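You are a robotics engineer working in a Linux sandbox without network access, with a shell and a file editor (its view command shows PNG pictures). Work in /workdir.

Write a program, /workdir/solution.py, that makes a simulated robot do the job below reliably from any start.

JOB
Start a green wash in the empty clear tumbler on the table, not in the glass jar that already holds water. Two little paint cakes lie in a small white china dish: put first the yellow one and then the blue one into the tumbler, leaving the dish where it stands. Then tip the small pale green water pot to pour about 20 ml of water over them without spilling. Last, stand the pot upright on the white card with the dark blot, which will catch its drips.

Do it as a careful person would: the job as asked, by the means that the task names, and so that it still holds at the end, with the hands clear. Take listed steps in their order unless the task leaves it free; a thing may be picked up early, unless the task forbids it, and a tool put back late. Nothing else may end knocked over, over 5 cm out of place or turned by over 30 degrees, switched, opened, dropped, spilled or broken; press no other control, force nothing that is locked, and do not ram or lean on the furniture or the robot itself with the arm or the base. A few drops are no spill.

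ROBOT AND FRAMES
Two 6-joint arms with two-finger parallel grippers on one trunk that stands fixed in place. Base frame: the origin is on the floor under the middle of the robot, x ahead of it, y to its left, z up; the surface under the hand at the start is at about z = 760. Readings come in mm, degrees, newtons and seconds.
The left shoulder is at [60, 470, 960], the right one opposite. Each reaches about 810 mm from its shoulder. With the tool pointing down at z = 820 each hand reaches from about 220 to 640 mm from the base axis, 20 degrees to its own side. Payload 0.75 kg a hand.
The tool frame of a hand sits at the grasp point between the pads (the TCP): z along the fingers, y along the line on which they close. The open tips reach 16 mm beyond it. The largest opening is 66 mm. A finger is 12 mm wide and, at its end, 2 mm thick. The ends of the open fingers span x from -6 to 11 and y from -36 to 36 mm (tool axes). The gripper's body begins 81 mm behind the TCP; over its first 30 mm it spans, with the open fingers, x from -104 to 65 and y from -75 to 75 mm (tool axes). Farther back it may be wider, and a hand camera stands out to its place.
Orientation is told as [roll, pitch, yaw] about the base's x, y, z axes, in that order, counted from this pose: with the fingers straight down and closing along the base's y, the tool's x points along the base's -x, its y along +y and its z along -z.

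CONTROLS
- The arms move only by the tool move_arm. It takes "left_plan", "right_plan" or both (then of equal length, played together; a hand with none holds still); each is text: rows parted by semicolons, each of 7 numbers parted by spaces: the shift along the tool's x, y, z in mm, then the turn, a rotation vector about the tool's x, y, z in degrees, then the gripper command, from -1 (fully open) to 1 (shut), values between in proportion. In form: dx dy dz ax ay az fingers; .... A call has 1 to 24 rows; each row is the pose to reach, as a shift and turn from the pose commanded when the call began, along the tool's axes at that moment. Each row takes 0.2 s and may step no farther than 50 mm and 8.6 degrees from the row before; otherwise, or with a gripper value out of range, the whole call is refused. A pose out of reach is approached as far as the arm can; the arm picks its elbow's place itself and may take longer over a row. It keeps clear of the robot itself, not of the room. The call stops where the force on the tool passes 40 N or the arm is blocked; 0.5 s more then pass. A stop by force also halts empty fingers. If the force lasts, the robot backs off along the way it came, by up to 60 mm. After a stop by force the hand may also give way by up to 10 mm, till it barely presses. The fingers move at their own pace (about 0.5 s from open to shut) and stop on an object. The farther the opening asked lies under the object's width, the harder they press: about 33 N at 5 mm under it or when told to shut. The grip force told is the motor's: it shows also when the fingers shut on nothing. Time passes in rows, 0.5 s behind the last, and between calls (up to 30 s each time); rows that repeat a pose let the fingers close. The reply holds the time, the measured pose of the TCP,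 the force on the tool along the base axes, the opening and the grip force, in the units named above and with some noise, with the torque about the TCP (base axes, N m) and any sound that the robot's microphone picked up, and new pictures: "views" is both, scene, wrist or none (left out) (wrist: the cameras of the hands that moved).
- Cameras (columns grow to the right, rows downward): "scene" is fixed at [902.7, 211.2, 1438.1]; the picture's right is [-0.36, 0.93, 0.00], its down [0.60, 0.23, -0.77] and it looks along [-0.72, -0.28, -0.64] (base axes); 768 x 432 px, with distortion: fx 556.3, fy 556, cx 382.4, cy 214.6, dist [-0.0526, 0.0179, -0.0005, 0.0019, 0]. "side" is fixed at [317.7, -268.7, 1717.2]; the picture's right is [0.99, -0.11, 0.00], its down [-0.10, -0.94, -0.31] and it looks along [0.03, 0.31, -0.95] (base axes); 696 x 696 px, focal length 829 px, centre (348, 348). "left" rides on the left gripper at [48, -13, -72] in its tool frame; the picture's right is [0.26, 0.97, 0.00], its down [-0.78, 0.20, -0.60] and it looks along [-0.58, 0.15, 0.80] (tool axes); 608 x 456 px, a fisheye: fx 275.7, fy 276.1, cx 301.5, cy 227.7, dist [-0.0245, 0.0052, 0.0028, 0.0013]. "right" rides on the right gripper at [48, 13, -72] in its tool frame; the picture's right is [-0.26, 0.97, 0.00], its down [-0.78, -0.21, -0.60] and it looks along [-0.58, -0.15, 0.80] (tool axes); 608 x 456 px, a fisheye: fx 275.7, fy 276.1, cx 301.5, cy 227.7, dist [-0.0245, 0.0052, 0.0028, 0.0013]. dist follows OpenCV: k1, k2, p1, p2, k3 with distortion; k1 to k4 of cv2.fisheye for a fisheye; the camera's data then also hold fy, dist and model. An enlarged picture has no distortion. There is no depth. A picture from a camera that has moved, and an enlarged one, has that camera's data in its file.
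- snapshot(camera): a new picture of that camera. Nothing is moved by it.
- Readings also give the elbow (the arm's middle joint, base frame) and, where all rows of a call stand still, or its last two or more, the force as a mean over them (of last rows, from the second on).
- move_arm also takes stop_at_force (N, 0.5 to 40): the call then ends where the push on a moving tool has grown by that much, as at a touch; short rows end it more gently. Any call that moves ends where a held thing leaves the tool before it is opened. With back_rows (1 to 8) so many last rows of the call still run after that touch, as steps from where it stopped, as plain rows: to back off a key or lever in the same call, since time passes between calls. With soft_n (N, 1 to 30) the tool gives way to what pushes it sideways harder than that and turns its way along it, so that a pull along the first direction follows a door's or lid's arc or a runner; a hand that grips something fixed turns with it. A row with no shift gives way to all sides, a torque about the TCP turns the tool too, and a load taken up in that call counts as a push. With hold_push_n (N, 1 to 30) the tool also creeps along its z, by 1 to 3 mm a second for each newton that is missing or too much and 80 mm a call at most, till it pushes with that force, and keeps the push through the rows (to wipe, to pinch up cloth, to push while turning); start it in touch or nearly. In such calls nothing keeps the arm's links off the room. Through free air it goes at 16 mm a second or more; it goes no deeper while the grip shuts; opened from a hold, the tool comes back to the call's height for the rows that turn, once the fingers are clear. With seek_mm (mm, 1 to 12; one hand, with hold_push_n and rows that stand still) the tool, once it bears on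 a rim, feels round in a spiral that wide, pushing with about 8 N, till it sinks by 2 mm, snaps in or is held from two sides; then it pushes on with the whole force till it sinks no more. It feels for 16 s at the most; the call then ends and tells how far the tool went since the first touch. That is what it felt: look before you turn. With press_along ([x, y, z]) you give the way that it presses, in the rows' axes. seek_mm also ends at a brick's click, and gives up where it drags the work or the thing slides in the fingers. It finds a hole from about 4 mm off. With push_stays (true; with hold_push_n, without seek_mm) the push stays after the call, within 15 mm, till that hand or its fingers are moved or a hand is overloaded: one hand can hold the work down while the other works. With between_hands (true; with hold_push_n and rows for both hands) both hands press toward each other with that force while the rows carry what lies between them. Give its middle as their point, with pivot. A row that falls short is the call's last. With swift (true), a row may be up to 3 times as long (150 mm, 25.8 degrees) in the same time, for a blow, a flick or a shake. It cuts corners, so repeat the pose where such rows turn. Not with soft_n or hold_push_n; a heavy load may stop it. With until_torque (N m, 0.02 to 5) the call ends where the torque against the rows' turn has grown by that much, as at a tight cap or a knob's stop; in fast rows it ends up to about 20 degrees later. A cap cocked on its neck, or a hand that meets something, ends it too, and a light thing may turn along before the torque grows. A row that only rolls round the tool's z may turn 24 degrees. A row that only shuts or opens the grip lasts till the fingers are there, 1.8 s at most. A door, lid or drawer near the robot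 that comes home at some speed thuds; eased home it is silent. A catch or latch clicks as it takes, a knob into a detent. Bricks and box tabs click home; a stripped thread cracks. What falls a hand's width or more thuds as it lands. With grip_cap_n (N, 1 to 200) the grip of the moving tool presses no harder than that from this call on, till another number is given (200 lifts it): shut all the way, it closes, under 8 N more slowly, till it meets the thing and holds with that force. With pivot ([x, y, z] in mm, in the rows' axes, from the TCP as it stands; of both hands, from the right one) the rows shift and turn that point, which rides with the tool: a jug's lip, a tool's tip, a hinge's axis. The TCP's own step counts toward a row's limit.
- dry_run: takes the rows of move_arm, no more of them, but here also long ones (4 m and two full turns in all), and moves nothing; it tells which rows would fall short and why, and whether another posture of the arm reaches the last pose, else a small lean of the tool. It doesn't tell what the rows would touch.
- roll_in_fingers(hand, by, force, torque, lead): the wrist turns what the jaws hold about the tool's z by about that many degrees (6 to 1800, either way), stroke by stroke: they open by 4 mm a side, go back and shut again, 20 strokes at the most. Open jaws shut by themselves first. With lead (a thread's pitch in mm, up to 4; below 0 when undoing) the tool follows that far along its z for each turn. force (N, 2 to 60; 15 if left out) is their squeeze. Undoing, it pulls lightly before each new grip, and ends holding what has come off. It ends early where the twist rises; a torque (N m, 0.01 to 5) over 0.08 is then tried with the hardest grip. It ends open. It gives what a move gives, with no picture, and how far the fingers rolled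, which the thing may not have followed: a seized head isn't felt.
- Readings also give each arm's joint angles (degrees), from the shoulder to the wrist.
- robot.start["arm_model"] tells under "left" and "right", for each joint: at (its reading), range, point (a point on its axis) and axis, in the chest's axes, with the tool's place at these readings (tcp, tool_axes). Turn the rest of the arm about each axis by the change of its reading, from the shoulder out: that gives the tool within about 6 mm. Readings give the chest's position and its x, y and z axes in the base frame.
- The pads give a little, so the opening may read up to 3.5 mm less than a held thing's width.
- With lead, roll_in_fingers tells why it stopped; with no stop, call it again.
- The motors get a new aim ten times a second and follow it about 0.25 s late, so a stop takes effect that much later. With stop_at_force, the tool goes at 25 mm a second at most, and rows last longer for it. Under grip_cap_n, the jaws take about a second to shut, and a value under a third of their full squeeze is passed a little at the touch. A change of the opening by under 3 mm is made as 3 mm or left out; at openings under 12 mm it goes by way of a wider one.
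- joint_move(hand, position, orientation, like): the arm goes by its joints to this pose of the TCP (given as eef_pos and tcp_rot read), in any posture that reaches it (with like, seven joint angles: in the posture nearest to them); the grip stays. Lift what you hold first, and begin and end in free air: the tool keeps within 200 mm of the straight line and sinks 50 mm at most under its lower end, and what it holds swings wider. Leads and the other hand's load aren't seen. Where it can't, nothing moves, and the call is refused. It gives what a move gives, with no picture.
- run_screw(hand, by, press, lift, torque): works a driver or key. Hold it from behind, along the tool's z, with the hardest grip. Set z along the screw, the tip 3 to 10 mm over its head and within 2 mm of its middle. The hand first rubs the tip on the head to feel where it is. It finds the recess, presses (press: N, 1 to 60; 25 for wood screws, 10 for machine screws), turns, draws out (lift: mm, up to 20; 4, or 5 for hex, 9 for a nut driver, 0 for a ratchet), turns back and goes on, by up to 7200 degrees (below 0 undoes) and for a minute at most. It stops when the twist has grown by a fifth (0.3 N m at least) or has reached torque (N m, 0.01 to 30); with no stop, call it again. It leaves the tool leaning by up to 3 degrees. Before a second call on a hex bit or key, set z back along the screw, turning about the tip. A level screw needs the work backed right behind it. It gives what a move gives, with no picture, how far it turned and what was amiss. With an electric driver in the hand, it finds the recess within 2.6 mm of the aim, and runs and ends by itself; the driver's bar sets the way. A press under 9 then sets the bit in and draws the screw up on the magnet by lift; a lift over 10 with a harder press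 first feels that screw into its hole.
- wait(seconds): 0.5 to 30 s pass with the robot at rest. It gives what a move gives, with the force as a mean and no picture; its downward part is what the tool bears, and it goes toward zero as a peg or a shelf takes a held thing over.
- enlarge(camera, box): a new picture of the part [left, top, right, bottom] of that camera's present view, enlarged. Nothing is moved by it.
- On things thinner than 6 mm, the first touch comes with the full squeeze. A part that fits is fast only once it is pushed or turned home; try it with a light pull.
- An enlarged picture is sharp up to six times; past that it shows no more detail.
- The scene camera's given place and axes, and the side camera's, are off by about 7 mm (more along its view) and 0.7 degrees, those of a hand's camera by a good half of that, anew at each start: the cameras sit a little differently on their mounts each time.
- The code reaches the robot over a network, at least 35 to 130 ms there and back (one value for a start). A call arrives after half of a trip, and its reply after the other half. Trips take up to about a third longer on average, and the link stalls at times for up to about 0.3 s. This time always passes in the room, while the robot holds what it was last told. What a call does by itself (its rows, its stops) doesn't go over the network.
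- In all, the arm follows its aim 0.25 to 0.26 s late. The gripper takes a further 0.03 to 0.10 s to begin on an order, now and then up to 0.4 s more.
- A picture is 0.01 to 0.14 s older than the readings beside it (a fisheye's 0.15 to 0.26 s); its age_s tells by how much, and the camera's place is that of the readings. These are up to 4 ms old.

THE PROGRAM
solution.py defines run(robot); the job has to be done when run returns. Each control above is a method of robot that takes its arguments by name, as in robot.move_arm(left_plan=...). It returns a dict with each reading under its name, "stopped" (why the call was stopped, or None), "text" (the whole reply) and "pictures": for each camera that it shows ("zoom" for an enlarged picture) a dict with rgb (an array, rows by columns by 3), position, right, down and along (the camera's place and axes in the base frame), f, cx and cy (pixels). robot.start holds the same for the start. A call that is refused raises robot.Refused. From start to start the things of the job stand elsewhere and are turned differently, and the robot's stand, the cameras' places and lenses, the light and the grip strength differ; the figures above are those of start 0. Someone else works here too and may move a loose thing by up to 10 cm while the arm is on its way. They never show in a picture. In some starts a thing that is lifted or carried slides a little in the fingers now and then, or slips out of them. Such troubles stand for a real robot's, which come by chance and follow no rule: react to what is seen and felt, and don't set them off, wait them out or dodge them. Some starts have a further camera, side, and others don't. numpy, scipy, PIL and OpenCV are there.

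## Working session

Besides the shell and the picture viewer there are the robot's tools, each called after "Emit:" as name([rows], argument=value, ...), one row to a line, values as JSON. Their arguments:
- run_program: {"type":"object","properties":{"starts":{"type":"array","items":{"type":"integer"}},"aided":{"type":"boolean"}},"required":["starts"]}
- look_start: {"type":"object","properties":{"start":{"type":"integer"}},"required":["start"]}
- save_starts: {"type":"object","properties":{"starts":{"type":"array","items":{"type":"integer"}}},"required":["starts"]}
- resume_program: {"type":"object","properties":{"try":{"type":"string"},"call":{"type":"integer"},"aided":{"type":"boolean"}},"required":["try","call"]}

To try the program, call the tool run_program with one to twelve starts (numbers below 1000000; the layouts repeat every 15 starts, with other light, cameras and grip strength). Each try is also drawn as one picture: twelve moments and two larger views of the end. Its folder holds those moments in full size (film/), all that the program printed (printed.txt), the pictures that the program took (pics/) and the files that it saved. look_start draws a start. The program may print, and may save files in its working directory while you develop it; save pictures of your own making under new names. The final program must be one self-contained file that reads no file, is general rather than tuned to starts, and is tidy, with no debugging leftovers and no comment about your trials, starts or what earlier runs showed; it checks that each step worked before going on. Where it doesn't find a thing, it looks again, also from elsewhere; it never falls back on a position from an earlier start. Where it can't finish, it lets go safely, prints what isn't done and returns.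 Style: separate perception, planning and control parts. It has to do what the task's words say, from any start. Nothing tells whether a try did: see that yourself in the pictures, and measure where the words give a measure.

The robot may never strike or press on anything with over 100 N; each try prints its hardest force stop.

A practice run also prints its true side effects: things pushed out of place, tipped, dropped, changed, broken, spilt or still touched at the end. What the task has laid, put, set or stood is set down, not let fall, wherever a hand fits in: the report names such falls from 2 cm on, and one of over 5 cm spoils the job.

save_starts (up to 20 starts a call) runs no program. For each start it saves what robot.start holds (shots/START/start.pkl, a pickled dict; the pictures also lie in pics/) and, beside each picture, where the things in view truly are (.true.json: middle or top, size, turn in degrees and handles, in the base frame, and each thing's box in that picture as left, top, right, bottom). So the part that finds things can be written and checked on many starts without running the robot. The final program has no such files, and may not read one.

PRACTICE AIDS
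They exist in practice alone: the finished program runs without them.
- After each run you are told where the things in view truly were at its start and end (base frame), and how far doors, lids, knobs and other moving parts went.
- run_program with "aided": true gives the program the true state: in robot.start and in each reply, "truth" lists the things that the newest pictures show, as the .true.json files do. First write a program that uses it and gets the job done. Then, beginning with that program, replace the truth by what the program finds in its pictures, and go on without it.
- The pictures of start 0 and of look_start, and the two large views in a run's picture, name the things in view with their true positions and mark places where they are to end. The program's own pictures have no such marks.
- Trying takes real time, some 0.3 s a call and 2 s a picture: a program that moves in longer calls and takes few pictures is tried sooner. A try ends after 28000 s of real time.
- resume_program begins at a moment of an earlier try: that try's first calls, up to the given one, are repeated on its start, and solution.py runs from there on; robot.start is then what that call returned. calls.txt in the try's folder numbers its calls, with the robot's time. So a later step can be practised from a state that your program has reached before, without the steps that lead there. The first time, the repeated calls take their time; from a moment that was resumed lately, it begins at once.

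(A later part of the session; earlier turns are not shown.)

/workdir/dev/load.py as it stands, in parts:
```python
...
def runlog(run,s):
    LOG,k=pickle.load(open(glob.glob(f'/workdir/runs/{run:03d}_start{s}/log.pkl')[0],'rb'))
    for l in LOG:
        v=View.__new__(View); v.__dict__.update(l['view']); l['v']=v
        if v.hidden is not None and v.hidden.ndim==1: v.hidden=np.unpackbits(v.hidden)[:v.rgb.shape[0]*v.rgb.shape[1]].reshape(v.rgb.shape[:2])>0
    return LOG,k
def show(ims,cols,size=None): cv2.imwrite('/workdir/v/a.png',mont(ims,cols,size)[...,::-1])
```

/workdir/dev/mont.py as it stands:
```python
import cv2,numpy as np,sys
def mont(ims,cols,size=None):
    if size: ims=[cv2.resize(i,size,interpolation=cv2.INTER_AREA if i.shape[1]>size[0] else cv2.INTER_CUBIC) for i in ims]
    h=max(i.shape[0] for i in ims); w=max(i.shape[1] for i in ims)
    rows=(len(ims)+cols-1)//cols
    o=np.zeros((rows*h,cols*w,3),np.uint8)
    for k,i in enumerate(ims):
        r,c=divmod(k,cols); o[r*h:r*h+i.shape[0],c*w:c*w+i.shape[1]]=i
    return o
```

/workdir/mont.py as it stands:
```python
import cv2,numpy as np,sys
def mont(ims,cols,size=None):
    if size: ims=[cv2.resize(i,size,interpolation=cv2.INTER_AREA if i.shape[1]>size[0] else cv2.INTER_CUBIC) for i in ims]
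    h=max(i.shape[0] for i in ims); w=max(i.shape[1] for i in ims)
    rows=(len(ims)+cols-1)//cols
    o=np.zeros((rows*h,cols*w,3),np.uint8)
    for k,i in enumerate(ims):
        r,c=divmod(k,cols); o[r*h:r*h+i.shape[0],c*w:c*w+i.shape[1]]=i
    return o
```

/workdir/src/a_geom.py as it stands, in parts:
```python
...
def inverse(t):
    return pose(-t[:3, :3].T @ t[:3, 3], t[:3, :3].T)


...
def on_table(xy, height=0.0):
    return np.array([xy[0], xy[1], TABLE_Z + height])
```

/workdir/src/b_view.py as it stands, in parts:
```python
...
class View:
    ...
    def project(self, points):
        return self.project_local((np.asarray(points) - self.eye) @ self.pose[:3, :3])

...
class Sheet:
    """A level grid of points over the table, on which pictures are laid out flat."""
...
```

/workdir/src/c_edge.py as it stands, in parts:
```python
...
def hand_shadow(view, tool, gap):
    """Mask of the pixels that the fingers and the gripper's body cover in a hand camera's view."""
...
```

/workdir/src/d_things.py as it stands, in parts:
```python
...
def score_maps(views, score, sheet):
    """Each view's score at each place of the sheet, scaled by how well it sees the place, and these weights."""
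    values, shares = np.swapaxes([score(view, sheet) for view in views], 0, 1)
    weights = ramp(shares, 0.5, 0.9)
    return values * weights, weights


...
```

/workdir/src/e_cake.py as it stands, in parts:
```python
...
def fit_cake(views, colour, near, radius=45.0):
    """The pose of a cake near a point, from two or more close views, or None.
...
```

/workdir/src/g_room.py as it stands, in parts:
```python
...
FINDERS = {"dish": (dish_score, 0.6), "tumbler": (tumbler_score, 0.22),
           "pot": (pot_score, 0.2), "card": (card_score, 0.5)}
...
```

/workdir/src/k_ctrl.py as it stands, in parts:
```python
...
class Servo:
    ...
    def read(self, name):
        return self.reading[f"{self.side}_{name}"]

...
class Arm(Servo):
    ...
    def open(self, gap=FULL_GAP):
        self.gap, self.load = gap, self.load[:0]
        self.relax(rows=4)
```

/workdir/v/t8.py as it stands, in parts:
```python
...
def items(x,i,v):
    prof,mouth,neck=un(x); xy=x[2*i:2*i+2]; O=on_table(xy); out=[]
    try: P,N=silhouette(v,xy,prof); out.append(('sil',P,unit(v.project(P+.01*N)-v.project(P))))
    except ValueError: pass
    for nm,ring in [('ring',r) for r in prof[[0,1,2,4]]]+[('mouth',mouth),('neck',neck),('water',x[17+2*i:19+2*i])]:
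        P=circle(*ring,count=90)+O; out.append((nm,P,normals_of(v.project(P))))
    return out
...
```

Emit:
run_program(starts=[0])

```text
start 0: the program ran to its end; ended at 225 s after 130 calls; force stops 0; side effects: dropper jug is still touched; picture: runs/014_start0/film.png
truly, at the start (base frame, mm): lemon yellow cake middle [420.0, 201.0, 768.0], turned -90.0 degrees; spare rinsing glass middle [483.0, -3.0, 806.0], turned 97.0 degrees; cobalt blue cake middle [430.0, 190.0, 776.0], turned -92.0 degrees; celadon water pot middle [471.0, -132.0, 787.0], turned 164.0 degrees; blotted card middle [375.0, -214.0, 761.0], turned 96.0 degrees; china tinting dish middle [425.0, 200.0, 772.0], turned -90.0 degrees
truly, at the end (base frame, mm): spare rinsing glass middle [483.0, -3.0, 806.0], turned 97.0 degrees; cobalt blue cake middle [493.0, -6.0, 776.0], turned -106.0 degrees; celadon water pot middle [508.0, -8.0, 909.0], turned 150.0 degrees; blotted card middle [375.0, -214.0, 761.0], turned 96.0 degrees; trial card middle [607.0, -135.0, 761.0], turned -94.0 degrees; slate inkstone middle [692.0, 15.0, 770.0], turned -90.0 degrees; china tinting dish middle [424.0, 202.0, 772.0], turned -90.0 degrees; gilt ink stick middle [674.0, 154.0, 764.0], turned -90.0 degrees; right ribbon tab middle [678.0, 166.0, 763.0], turned to -1.0 degrees (shut 0.0, open 50.0); brown pencil stub middle [596.0, 233.0, 762.0], turned -92.0 degrees; soapstone seal middle [762.0, -110.0, 794.0], turned -82.0 degrees; quill pen middle [584.0, 239.0, 763.0], turned -91.0 degrees; fine red brush middle [609.0, 239.0, 761.0], turned -91.0 degrees; dip pen middle [625.0, 228.0, 764.0], turned -90.0 degrees; gamboge lump middle [686.0, 220.0, 776.0], turned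 -90.0 degrees; slant palette middle [676.0, 233.0, 772.0], turned -90.0 degrees
truly, parts that move: right ribbon tab turns from 0 (shut) to 50 (open) degrees: -1 at the start, -1 to -1 on the way, -1 at the end; embosser lever turns from 0 (shut) to 50 (open) degrees: -0 at the start, -0 to -0 on the way, -0 at the end; embossing die slides from 0 (shut) to 12 (open) mm: 0 at the start, 0 to 0 on the way, 0 at the end; left ribbon tab turns from 0 (shut) to 50 (open) degrees: -0 at the start, -0 to -0 on the way, -0 at the end
Trying again: the pot has been moved.
Trying again: the blue cake is not made out.
Trying again: the tumbler's rim is not seen.
Trying again: the tumbler's rim is not seen.
Trying again: the tumbler's rim is not seen.
Trying again: the tumbler's rim is not seen.
Trying again: the tumbler's rim is not seen.
Not done: pour the water; stand the pot on the card (the tumbler's rim is not seen).
```

View /workdir/runs/014_start0/film.png

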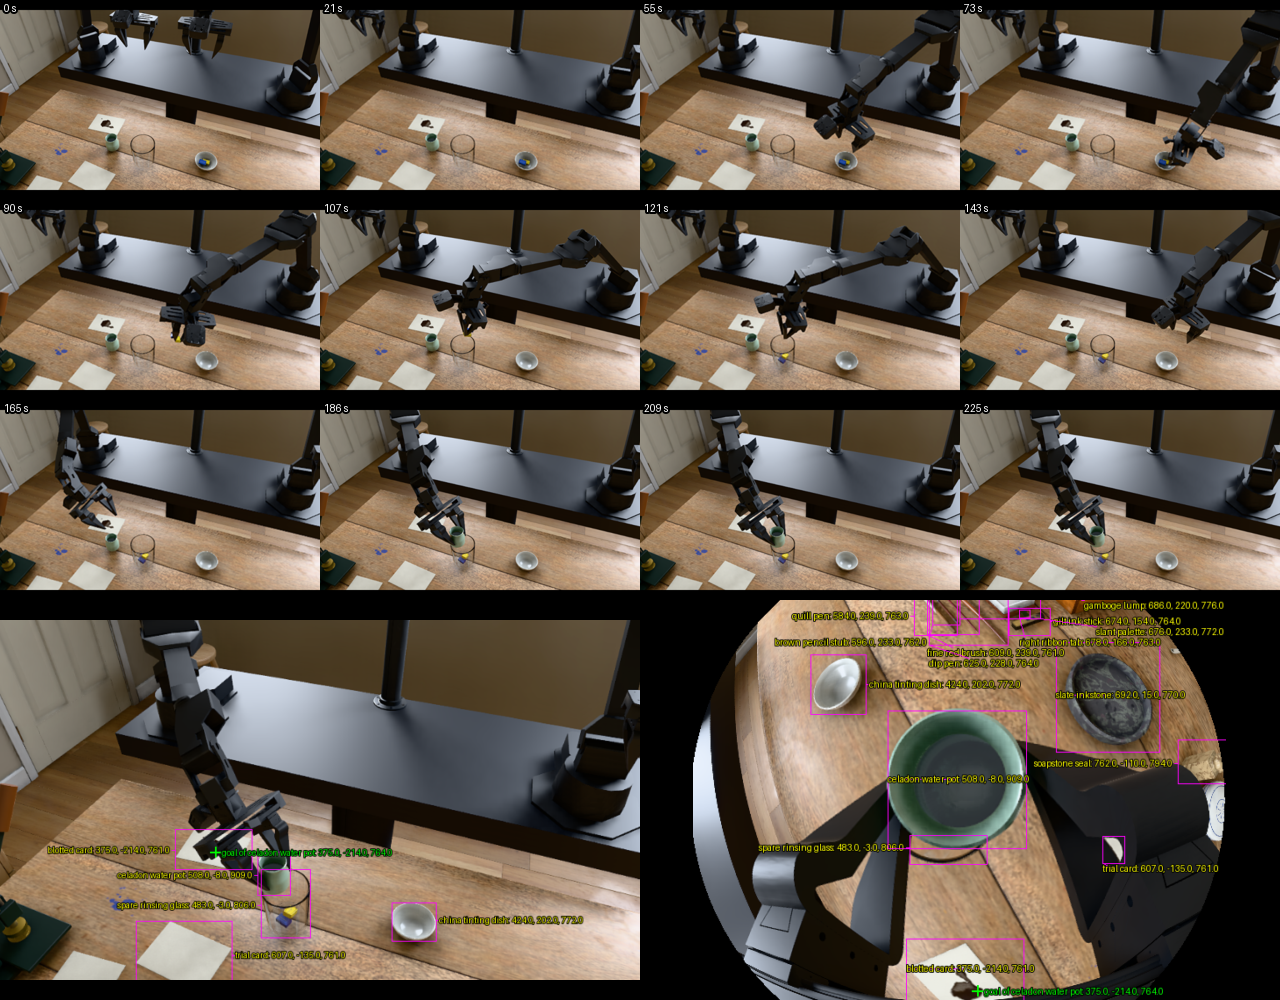

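```bash
cd /workdir; cut -c1-170 runs/014_start0/notes.txt | head -130
```

```text
[0/0] ===== survey clock 0.0
[10/4] find [] {'dish': array([422., 196.]), 'tumbler': array([481.,  -5.]), 'pot': array([ 467., -134.]), 'card': array([ 373., -209.])}
[10/4] ===== put_cakeyellow clock 10.3
[12/6] rim white_edge [424.69 197.51] 36.72 0.84
[12/6] rescale 36.72
[13/8] rim white_edge [424.63 197.43] 37.02 1.0
[15/12] rim white_edge [424.97 197.14] 37.09 0.96
[15/12] cake yellow [420.19 197.95 767.76] long [ 0.01  1.   -0.04] up [-0.04  0.04  1.  ] 0.2
[15/12] cake blue [430.38 186.81 775.13] long [ 0.04  1.   -0.02] up [0.2  0.01 0.98] 0.19
[15/12] plan grip [421.75 205.94 767.94] x [-0.01 -0.98  0.21] z [ 0.02 -0.21 -0.98] 16.0
[19/13] glide [421.33 210.52 789.46] miss [-1.31  0.47 -1.78] 0.14 F [3.1, -2.8, 5.9]
[20/15] rim white_edge [424.62 197.18] 36.88 0.73
[20/15] cake yellow [419.81 198.   768.57] long [ 0.01  1.   -0.04] up [-0.02  0.04  1.  ] 0.21
[20/15] cake blue [430.   186.9  776.19] long [ 0.04  1.   -0.03] up [0.19 0.02 0.98] 0.21
[21/15] glide [421.21 207.85 777.39] miss [-0.2  -0.73  0.28] 0.25 F [-10.7, 7.4, 4.6]
[22/15] glide [421.38 205.98 768.59] miss [0.41 0.17 0.57] 0.29 F [-2.8, 2.6, 5.0]
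[23/15] shut 14.8 tips [421.99 206.02 769.17]
[24/15] glide [414.19 214.51 783.  ] miss [-0.45  0.29 -0.02] 0.41 F [12.0, -8.0, -7.8]
[25/15] plan release [489.   -14.77 816.26] x [-0.64  0.72 -0.26] z [ 0.17 -0.19 -0.97]
[28/18] rim dark_line [481.27  -6.12] 38.79 0.75
[28/18] plan release [488.89 -14.52 816.26] x [-0.64  0.72 -0.26] z [ 0.17 -0.19 -0.97]
[29/18] glide [478.81  -3.21 872.81] miss [-0.12  0.44 -0.35] 0.23 F [-18.4, 20.7, -1.4]
[30/19] TROUBLE the pot has been moved
[32/19] RECOVERED
[32/19] plan release [488.89 -14.52 816.26] x [-0.64  0.72 -0.26] z [ 0.17 -0.19 -0.97]
[34/22] rim dark_line [481.23  -6.09] 38.77 0.71
[34/22] plan release [490.25 -16.04 816.1 ] x [-0.63  0.71 -0.31] z [ 0.21 -0.23 -0.95]
[35/22] glide [477.8   -2.09 873.63] miss [ 0.07  0.1  -2.44] 0.16 F [22.4, -25.6, -1.4]
[36/23] rim dark_line [481.19  -6.16] 38.78 0.65
[37/23] glide [487.32 -12.89 829.41] miss [ 0.75 -0.52  1.02] 0.23 F [-9.5, 11.8, 1.7]
[38/23] glide [490.2  -16.12 816.1 ] miss [-0.04 -0.93  1.34] 0.44 F [-3.3, 5.5, 2.9]
[39/23] open 20.8 tips [489.3  -16.91 817.74]
[40/23] glide [477.76  -2.16 873.63] miss [-1.42 -0.16 -2.41] 0.2 F [19.7, -23.4, -2.1]
[42/23] open 65.8 tips [476.93  -2.62 883.62]
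[44/24] rim dark_line [481.29  -6.19] 38.89 0.72
[44/25] paint yellow 325.33
[44/25] ===== put_cakeblue clock 124.7
[46/27] rim white_edge [423.09 199.39] 37.0 0.99
[48/31] rim white_edge [423.19 199.28] 37.01 0.97
[48/31] cake blue None 0
[48/31] TROUBLE the blue cake is not made out
[50/31] open 65.8 tips [435.2  189.14 881.27]
[50/31] RECOVERED
[52/34] ===== pour clock 142.0
[55/38] pot [ 469.2  -135.38  760.  ] tilt 0.0 sup 0.82 from guess [-2.08 -2.14  0.  ] 0.0
[55/38] level 27.79 (np.float32(0.185), np.float64(0.004)) 33.94
[58/42] pot [ 469.21 -135.75  760.  ] tilt 0.0 sup 0.92 from guess [ 0.01 -0.38  0.  ] 0.0
[59/42] glide [ 469.7  -125.63  822.22] miss [ 0.17 -1.32 -0.33] 0.46 F [3.5, 0.4, 5.4]
[60/44] pot [ 469.26 -135.81  760.  ] tilt 0.0 sup 0.97 from guess [ 0.05 -0.05  0.  ] 0.0
[61/44] glide [ 469.75 -125.68  777.22] miss [-0.39  0.08  1.14] 0.06 F [-11.2, -6.4, 6.9]
[62/44] shut 45.8 tips [ 470.14 -124.97  778.41]
[64/46] pot [ 467.26 -133.25  875.47] tilt 2.04 sup 0.82 from guess [ 0.92  1.39 -0.45] 2.06
[66/49] rim dark_line [482.01  -6.28] 38.71 0.21
[66/49] TROUBLE the tumbler's rim is not seen
[67/49] RECOVERED
[68/51] pot [507.16 -11.1  880.66] tilt 1.79 sup 0.88 from guess [-0.2  -0.92 -2.46] 1.25
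[70/54] rim dark_line [482.1   -6.32] 38.71 0.2
[70/54] TROUBLE the tumbler's rim is not seen
[71/54] RECOVERED
[72/56] pot [506.67 -11.3  882.19] tilt 0.18 sup 0.89 from guess [0.14 0.08 0.31] 0.24
[74/59] rim dark_line [482.02  -6.28] 38.71 0.2
[74/59] TROUBLE the tumbler's rim is not seen
[75/59] RECOVERED
[76/61] pot [505.29 -11.19 880.16] tilt 0.32 sup 0.91 from guess [-0.06 -0.08 -0.11] 0.09
[78/64] rim dark_line [482.02  -6.28] 38.71 0.19
[78/64] TROUBLE the tumbler's rim is not seen
[79/64] RECOVERED
[80/66] pot [504.53 -12.21 878.12] tilt 0.49 sup 0.86 from guess [-0.11  0.09 -0.1 ] 0.18
[82/69] rim dark_line [482.06  -6.31] 38.69 0.21
[82/69] TROUBLE the tumbler's rim is not seen
[83/69] RECOVERED
[84/71] pot [506.83 -10.63 884.39] tilt 0.34 sup 0.89 from guess [-0.1  -0.01 -0.1 ] 0.17
[86/74] rim dark_line [482.07  -6.29] 38.71 0.18
[86/74] TROUBLE the tumbler's rim is not seen
```

```bash
cd /workdir; cat > v/m.py <<'E'
exec(open('/workdir/dev/load.py').read())
run,s=int(sys.argv[1]),int(sys.argv[2]); L,k=runlog(run,s)
idx=[int(a) for a in sys.argv[4:]]
show([L[i]['v'].rgb for i in idx],int(sys.argv[3]),(608,456) if L[idx[0]]['tag']!='zoom' else (456,456))
print([(i,L[i]['tag']) for i in idx])
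E
python3 v/m.py 14 0 2 13 15 18 19 22 24; ls runs/014_start0/film
```

```text
[(13, 'look'), (15, 'look'), (18, 'look'), (19, 'look'), (22, 'look'), (24, 'zoom')]
00_0s.png
01_21s.png
02_55s.png
03_73s.png
04_90s.png
05_107s.png
06_121s.png
07_143s.png
08_165s.png
09_186s.png
10_209s.png
11_225s.png
```

View /workdir/v/a.png

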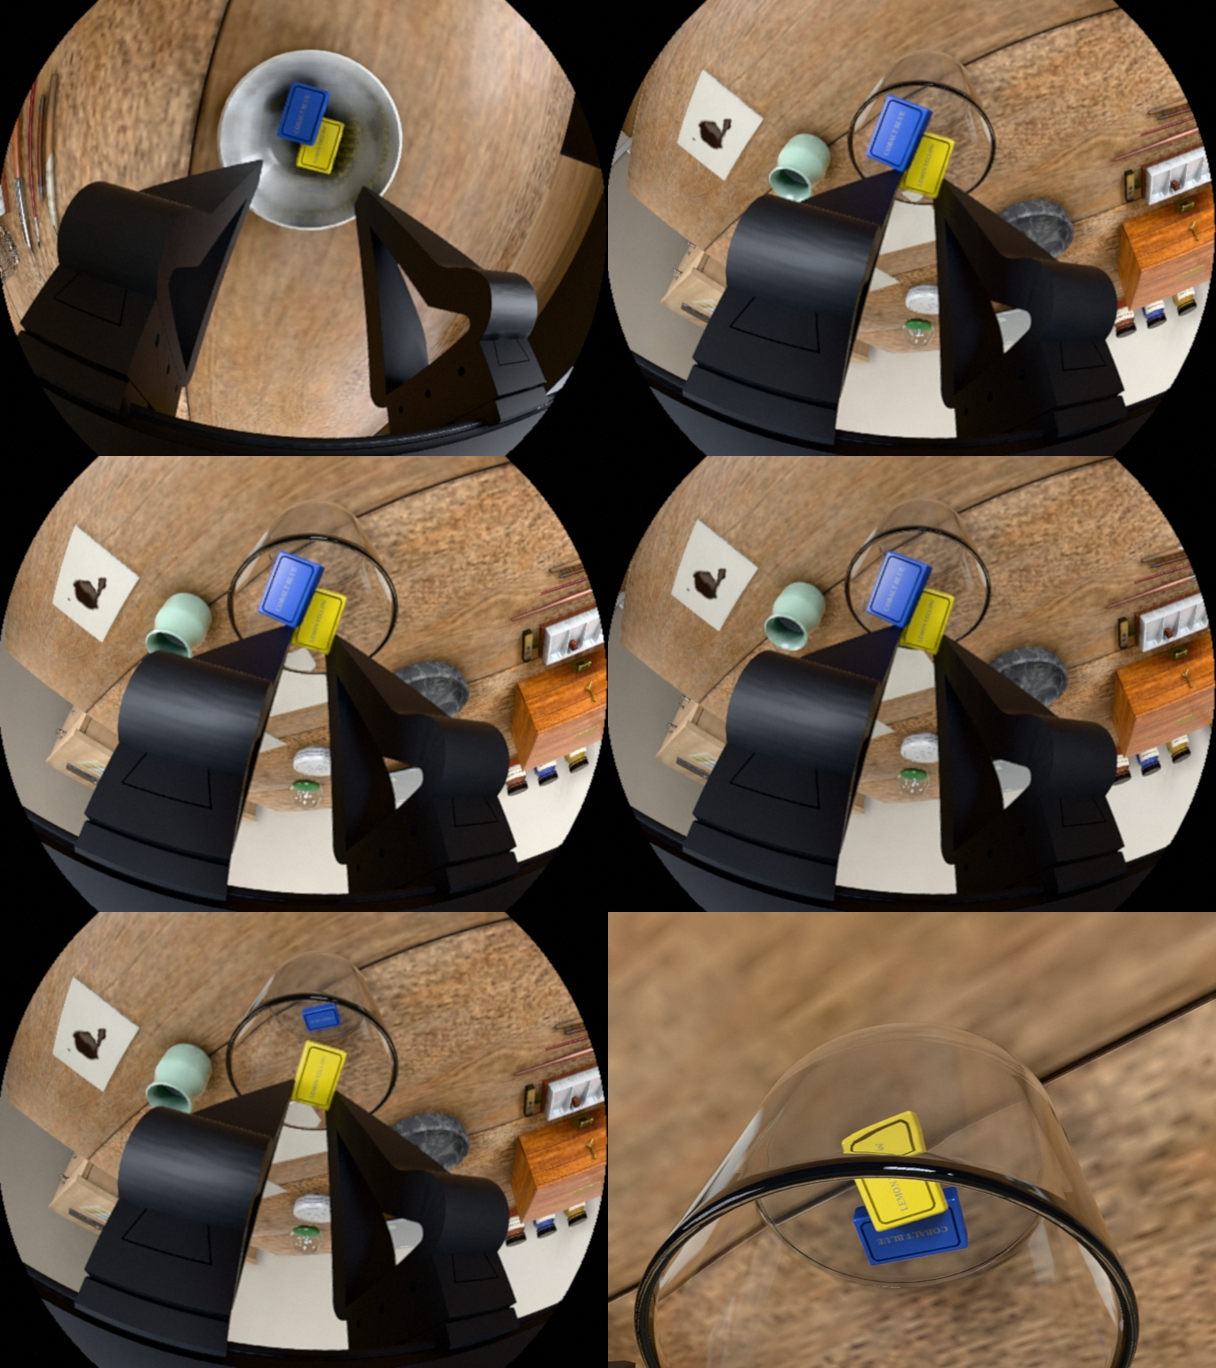

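```bash
cd /workdir; cat > v/t14.py <<'E'
exec(open('/workdir/dev/load.py').read())
L,k=runlog(14,0); M=k['moves']
Z=[L[i]['v'] for i in (7,11,14)]; near=on_table([424.6,197.2],12)
C={c:fit_cake(Z,c,near) for c in('yellow','blue')}
T=M[22]['pose']
for c,P in C.items(): R=inverse(T)@P; print('before',c,R[:3,3],R[:3,0],R[:3,2])
print('blue in yellow',(inverse(C['yellow'])@C['blue'])[:3,[3,0,2]].T)
ims=[]
for i in (15,18,19):
    v=L[i]['v']; tool=L[i]['tool']; 
    # upsample x4
    u=copy.copy(v); u.rgb=cv2.resize(v.rgb,None,fx=4,fy=4,interpolation=cv2.INTER_CUBIC); u.focal=v.focal*4; u.centre=(v.centre+.5)*4-.5; u.size=v.size*4
    u.pose=inverse(T@inverse(tool))@v.pose if 0 else T@inverse(tool)@v.pose; u.hidden=hand_shadow(u,T,15); u.hidden=cv2.erode(u.hidden.astype(np.uint8),np.ones((15,15)))>0
    D={c:fit_cake([u,u],c,C[c][:3,3],20) for c in C}
    for c,P in D.items():
        if P is not None: R=inverse(T)@P; print(i,c,R[:3,3],R[:3,0],R[:3,2])
    print('blue in yellow',(inverse(D['yellow'])@D['blue'])[:3,[3,0,2]].T)
    ims.append(cv2.getRectSubPix(u.rgb,(600,600),tuple(map(float,u.project(near)))))
show(ims[:2],2)
E
python3 v/t14.py
```

```text
before yellow [11.26  2.12 18.19] [-0.99  0.   -0.17] [ 0.17 -0.01 -0.99]
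before blue [23.54 -8.38 13.27] [-0.98 -0.03 -0.18] [ 0.18 -0.22 -0.96]
blue in yellow [[-11.32 -10.4    6.99]
 [  1.    -0.03   0.01]
 [ -0.02  -0.21   0.98]]
15 yellow [11.9   0.81 18.43] [-0.97 -0.02 -0.23] [ 0.23 -0.2  -0.95]
15 blue [ 22.7  -12.79  13.01] [-0.98 -0.11 -0.16] [ 0.19 -0.39 -0.9 ]
blue in yellow [[ -8.95 -11.99  10.35]
 [  0.99  -0.1   -0.05]
 [  0.03  -0.2    0.98]]
18 yellow [11.32  0.88 19.94] [-0.97 -0.02 -0.23] [ 0.23 -0.2  -0.95]
18 blue [ 22.67 -13.21  12.7 ] [-0.98 -0.11 -0.16] [ 0.19 -0.41 -0.89]
blue in yellow [[ -9.04 -12.01  12.41]
 [  0.99  -0.11  -0.05]
 [  0.03  -0.22   0.98]]
19 yellow [11.29  1.01 19.35] [-0.97 -0.02 -0.23] [ 0.23 -0.2  -0.95]
19 blue [ 22.44 -12.93  13.1 ] [-0.98 -0.11 -0.15] [ 0.18 -0.41 -0.89]
blue in yellow [[ -9.09 -12.16  11.28]
 [  0.99  -0.1   -0.07]
 [  0.04  -0.22   0.97]]
```

View /workdir/v/a.png

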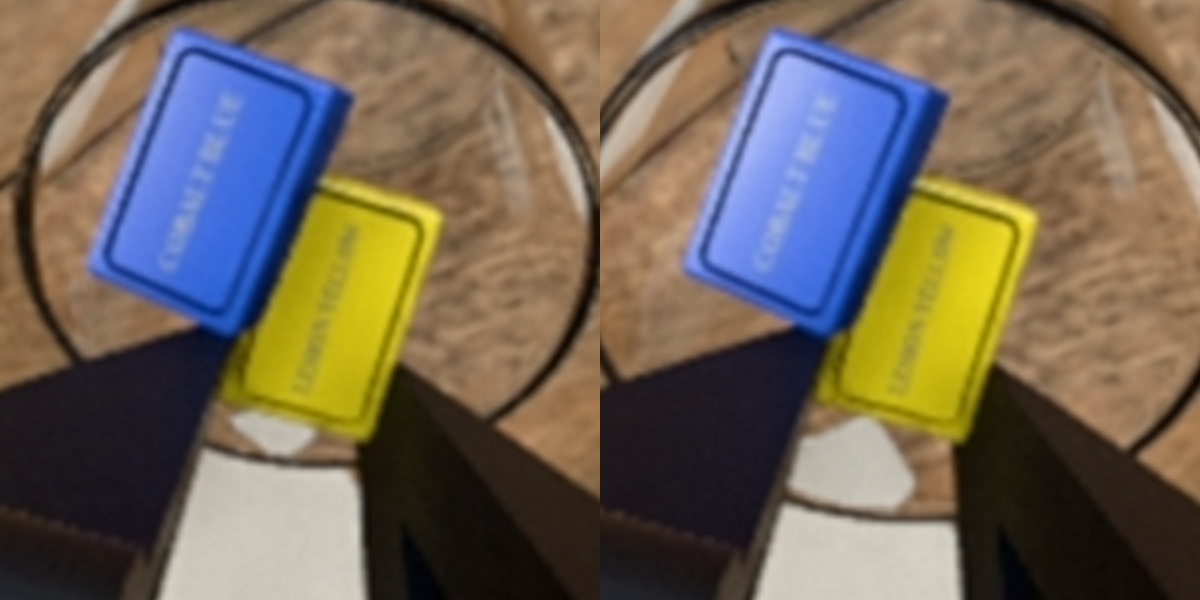

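```bash
cd /workdir; cat > v/t15.py <<'E'
exec(open('/workdir/dev/load.py').read())
run,s=int(sys.argv[1]),int(sys.argv[2]); L,k=runlog(run,s)
P=eval(sys.argv[3]); hi=int(sys.argv[4])
for i,l in enumerate(L[:hi]):
    if l['tag']=='zoom' or i<4: continue
    o=[]
    for name,xy in P.items():
        xy=np.array(xy,float); score,least=FINDERS[name]; sheet=Sheet(xy-180,xy+180); away=np.linalg.norm(sheet.xy-xy,axis=-1)
        b=score_maps([l['v']],score,sheet)[0][0]*(away<130); p=sheet.xy.reshape(-1,2)[b.argmax()]-xy
        o.append('%s %.2f (%3d,%3d) own %.2f far %.2f'%(name[:4],b.max(),*p,b[away<7].max(),b[away>25].max()))
    print(i,l['tag'][0],' | '.join(o))
E
python3 v/t15.py 14 0 "dict(dish=(424,198),tumbler=(481,-6),pot=(469,-135.5),card=(373,-216))" 44
```

```text
4 l dish 1.43 ( -2,  0) own 1.43 far 0.56 | tumb 0.10 ( 40, 67) own 0.00 far 0.10 | pot 0.00 ( 96, 87) own 0.00 far 0.00 | card 0.00 (-180,-180) own 0.00 far 0.00
6 l dish 1.42 ( -2,  0) own 1.42 far 0.57 | tumb 0.10 ( 41, 65) own 0.00 far 0.10 | pot 0.00 (-180,-180) own 0.00 far 0.00 | card 0.00 (-180,-180) own 0.00 far 0.00
8 l dish 1.44 ( -2, -1) own 1.44 far 0.57 | tumb 0.05 ( 82, 89) own -0.00 far 0.05 | pot 0.00 (-180,-180) own 0.00 far 0.00 | card 0.00 (-180,-180) own 0.00 far 0.00
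9 f dish 1.24 (  2, -1) own 1.24 far 0.56 | tumb 0.90 (  0, -1) own 0.90 far 0.14 | pot 0.20 ( -4, -2) own 0.20 far 0.14 | card 0.99 ( -1,  3) own 0.99 far 0.75
10 f dish 1.15 ( -1, -5) own 1.15 far 0.64 | tumb 0.84 (  1, -1) own 0.84 far 0.10 | pot 0.60 (  2,  2) own 0.60 far 0.16 | card 1.00 (  1,  4) own 1.00 far 0.82
12 l dish 1.43 ( -2, -2) own 1.43 far 0.53 | tumb -0.00 (-180,-180) own 0.00 far -0.00 | pot 0.00 (-180,-180) own 0.00 far 0.00 | card 0.00 (-180,-180) own 0.00 far 0.00
13 l dish 1.16 ( -1, -4) own 1.16 far 0.53 | tumb -0.00 (-180,-180) own -0.00 far -0.00 | pot 0.00 (-180,-180) own 0.00 far 0.00 | card 0.00 (-180,-180) own 0.00 far 0.00
15 l dish 0.00 ( 99,-77) own 0.00 far 0.00 | tumb 0.56 (  0,  0) own 0.56 far 0.10 | pot 0.39 (-10, 29) own 0.00 far 0.39 | card 1.00 (  1,  3) own 1.00 far 0.87
16 f dish 0.98 (  0,  1) own 0.98 far 0.14 | tumb 0.80 (  0, -1) own 0.80 far 0.18 | pot 0.22 ( -5, -2) own 0.22 far 0.16 | card 0.99 ( -1,  3) own 0.99 far 0.77
17 f dish 0.56 ( -3, -2) own 0.56 far 0.39 | tumb 0.54 (  1, -1) own 0.54 far 0.16 | pot 0.58 (  2,  2) own 0.58 far 0.15 | card 1.00 (  1,  4) own 1.00 far 0.82
18 l dish 0.00 (124,-38) own -0.00 far 0.00 | tumb 0.48 (  0,  0) own 0.48 far 0.09 | pot 0.31 (-13, 36) own 0.00 far 0.31 | card 1.00 (  1,  3) own 1.00 far 0.86
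19 l dish 0.00 (125,-35) own 0.00 far 0.00 | tumb 0.51 (  0,  0) own 0.51 far 0.10 | pot 0.47 ( -7, 14) own 0.22 far 0.40 | card 1.00 (  1,  3) own 1.00 far 0.86
20 f dish 0.97 (  0,  1) own 0.97 far 0.14 | tumb 0.80 (  1, -1) own 0.80 far 0.17 | pot 0.22 ( -4, -2) own 0.22 far 0.16 | card 0.99 ( -1,  3) own 0.99 far 0.76
21 f dish 0.52 ( -3, -2) own 0.52 far 0.37 | tumb 0.48 (  1, -1) own 0.48 far 0.17 | pot 0.59 (  2,  2) own 0.59 far 0.16 | card 1.00 (  1,  4) own 1.00 far 0.82
22 l dish 0.00 (124,-39) own 0.00 far 0.00 | tumb 0.48 (  0,  0) own 0.48 far 0.09 | pot 0.38 (-11, 32) own 0.00 far 0.38 | card 1.00 (  1,  3) own 1.00 far 0.86
23 l dish 0.00 ( 74,-97) own -0.00 far 0.00 | tumb 0.76 (  1,  0) own 0.76 far 0.08 | pot 0.22 (-18, 40) own 0.00 far 0.22 | card 1.00 (  1,  3) own 1.00 far 0.87
25 l dish 1.00 ( -2,  2) own 1.00 far 0.17 | tumb 0.07 ( 64,103) own 0.00 far 0.07 | pot 0.00 ( 98, 85) own 0.00 far 0.00 | card 0.00 (-180,-180) own 0.00 far 0.00
27 l dish 1.00 ( -2,  1) own 1.00 far 0.16 | tumb 0.05 ( 83, 88) own 0.00 far 0.05 | pot 0.00 (-180,-180) own 0.00 far 0.00 | card 0.00 (-180,-180) own 0.00 far 0.00
28 f dish 0.97 (  0,  1) own 0.97 far 0.13 | tumb 0.90 (  0, -1) own 0.90 far 0.14 | pot 0.21 ( -4, -2) own 0.21 far 0.14 | card 0.99 ( -1,  3) own 0.99 far 0.75
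29 f dish 0.76 ( -2, -2) own 0.76 far 0.31 | tumb 0.84 (  1, -1) own 0.84 far 0.10 | pot 0.60 (  2,  2) own 0.60 far 0.16 | card 1.00 (  1,  4) own 1.00 far 0.82
31 l dish 1.00 ( -2,  2) own 1.00 far 0.17 | tumb 0.08 ( 68,101) own 0.00 far 0.08 | pot 0.00 ( 99, 84) own -0.00 far 0.00 | card 0.00 (-180,-180) own 0.00 far 0.00
32 f dish 0.97 (  0,  1) own 0.97 far 0.13 | tumb 0.90 (  0, -1) own 0.90 far 0.14 | pot 0.21 ( -4, -2) own 0.21 far 0.15 | card 0.99 ( -1,  3) own 0.99 far 0.75
33 f dish 1.00 ( -1,  1) own 1.00 far 0.16 | tumb 0.84 (  1, -1) own 0.84 far 0.10 | pot 0.59 (  2,  2) own 0.59 far 0.16 | card 1.00 (  1,  4) own 1.00 far 0.82
34 l dish -0.00 (-180,-180) own -0.00 far -0.00 | tumb 0.14 ( 86,-58) own 0.00 far 0.14 | pot 0.52 ( -2, -1) own 0.52 far 0.22 | card 0.55 (  6,  5) own 0.55 far 0.28
35 f dish 0.97 (  0,  1) own 0.97 far 0.14 | tumb 0.90 (  0, -1) own 0.90 far 0.14 | pot 0.19 ( -4, -3) own 0.19 far 0.14 | card 0.99 ( -1,  3) own 0.99 far 0.76
36 f dish 1.00 ( -1,  1) own 1.00 far 0.16 | tumb 0.84 (  1, -1) own 0.84 far 0.20 | pot 0.00 (-83,-58) own 0.00 far 0.00 | card 0.00 (-180,-180) own 0.00 far 0.00
38 l dish 0.11 (-37,-56) own -0.00 far 0.11 | tumb 0.69 (  1, -1) own 0.69 far 0.09 | pot 0.44 (  3, -1) own 0.44 far 0.13 | card 1.00 (  0,  4) own 1.00 far 0.82
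39 f dish 0.97 (  0,  1) own 0.97 far 0.14 | tumb 0.90 (  0, -1) own 0.90 far 0.14 | pot 0.19 ( -5, -2) own 0.19 far 0.14 | card 0.66 (  1,  4) own 0.66 far 0.32
40 f dish 1.00 ( -1,  1) own 1.00 far 0.16 | tumb 0.84 (  1, -1) own 0.84 far 0.11 | pot 0.49 (  2,  3) own 0.49 far 0.12 | card 0.98 ( -3,  3) own 0.98 far 0.82
42 l dish 0.03 (-107,-73) own -0.00 far 0.03 | tumb 0.06 (-43,-102) own -0.00 far 0.06 | pot 0.30 (  3, -2) own 0.30 far 0.11 | card 0.25 (  9, -7) own 0.21 far 0.07
```

```bash
cd /workdir; wc -l src/*.py dev/*.py; cat mk.sh
```

```text
   107 src/a_geom.py
   277 src/b_view.py
   104 src/c_edge.py
   158 src/d_things.py
    98 src/e_cake.py
   105 src/f_pot.py
    76 src/g_room.py
   128 src/h_arm.py
    79 src/i_clear.py
   229 src/j_plan.py
   213 src/k_ctrl.py
   433 src/m_job.py
    84 dev/base.py
    51 dev/dbg.py
    19 dev/e1.py
    29 dev/e2.py
    29 dev/e3.py
    14 dev/e4.py
    26 dev/e5.py
    17 dev/e6.py
    11 dev/e7.py
    29 dev/e8.py
    32 dev/hull.py
    45 dev/kin.py
     9 dev/layouts.py
    37 dev/load.py
     9 dev/mont.py
    19 dev/plot.py
    48 dev/reg.py
    18 dev/t1.py
     2 dev/t2.py
    14 dev/t3.py
    17 dev/t4.py
  2566 total
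#!/bin/bash
cd /workdir; cat "$@" > solution.py
```

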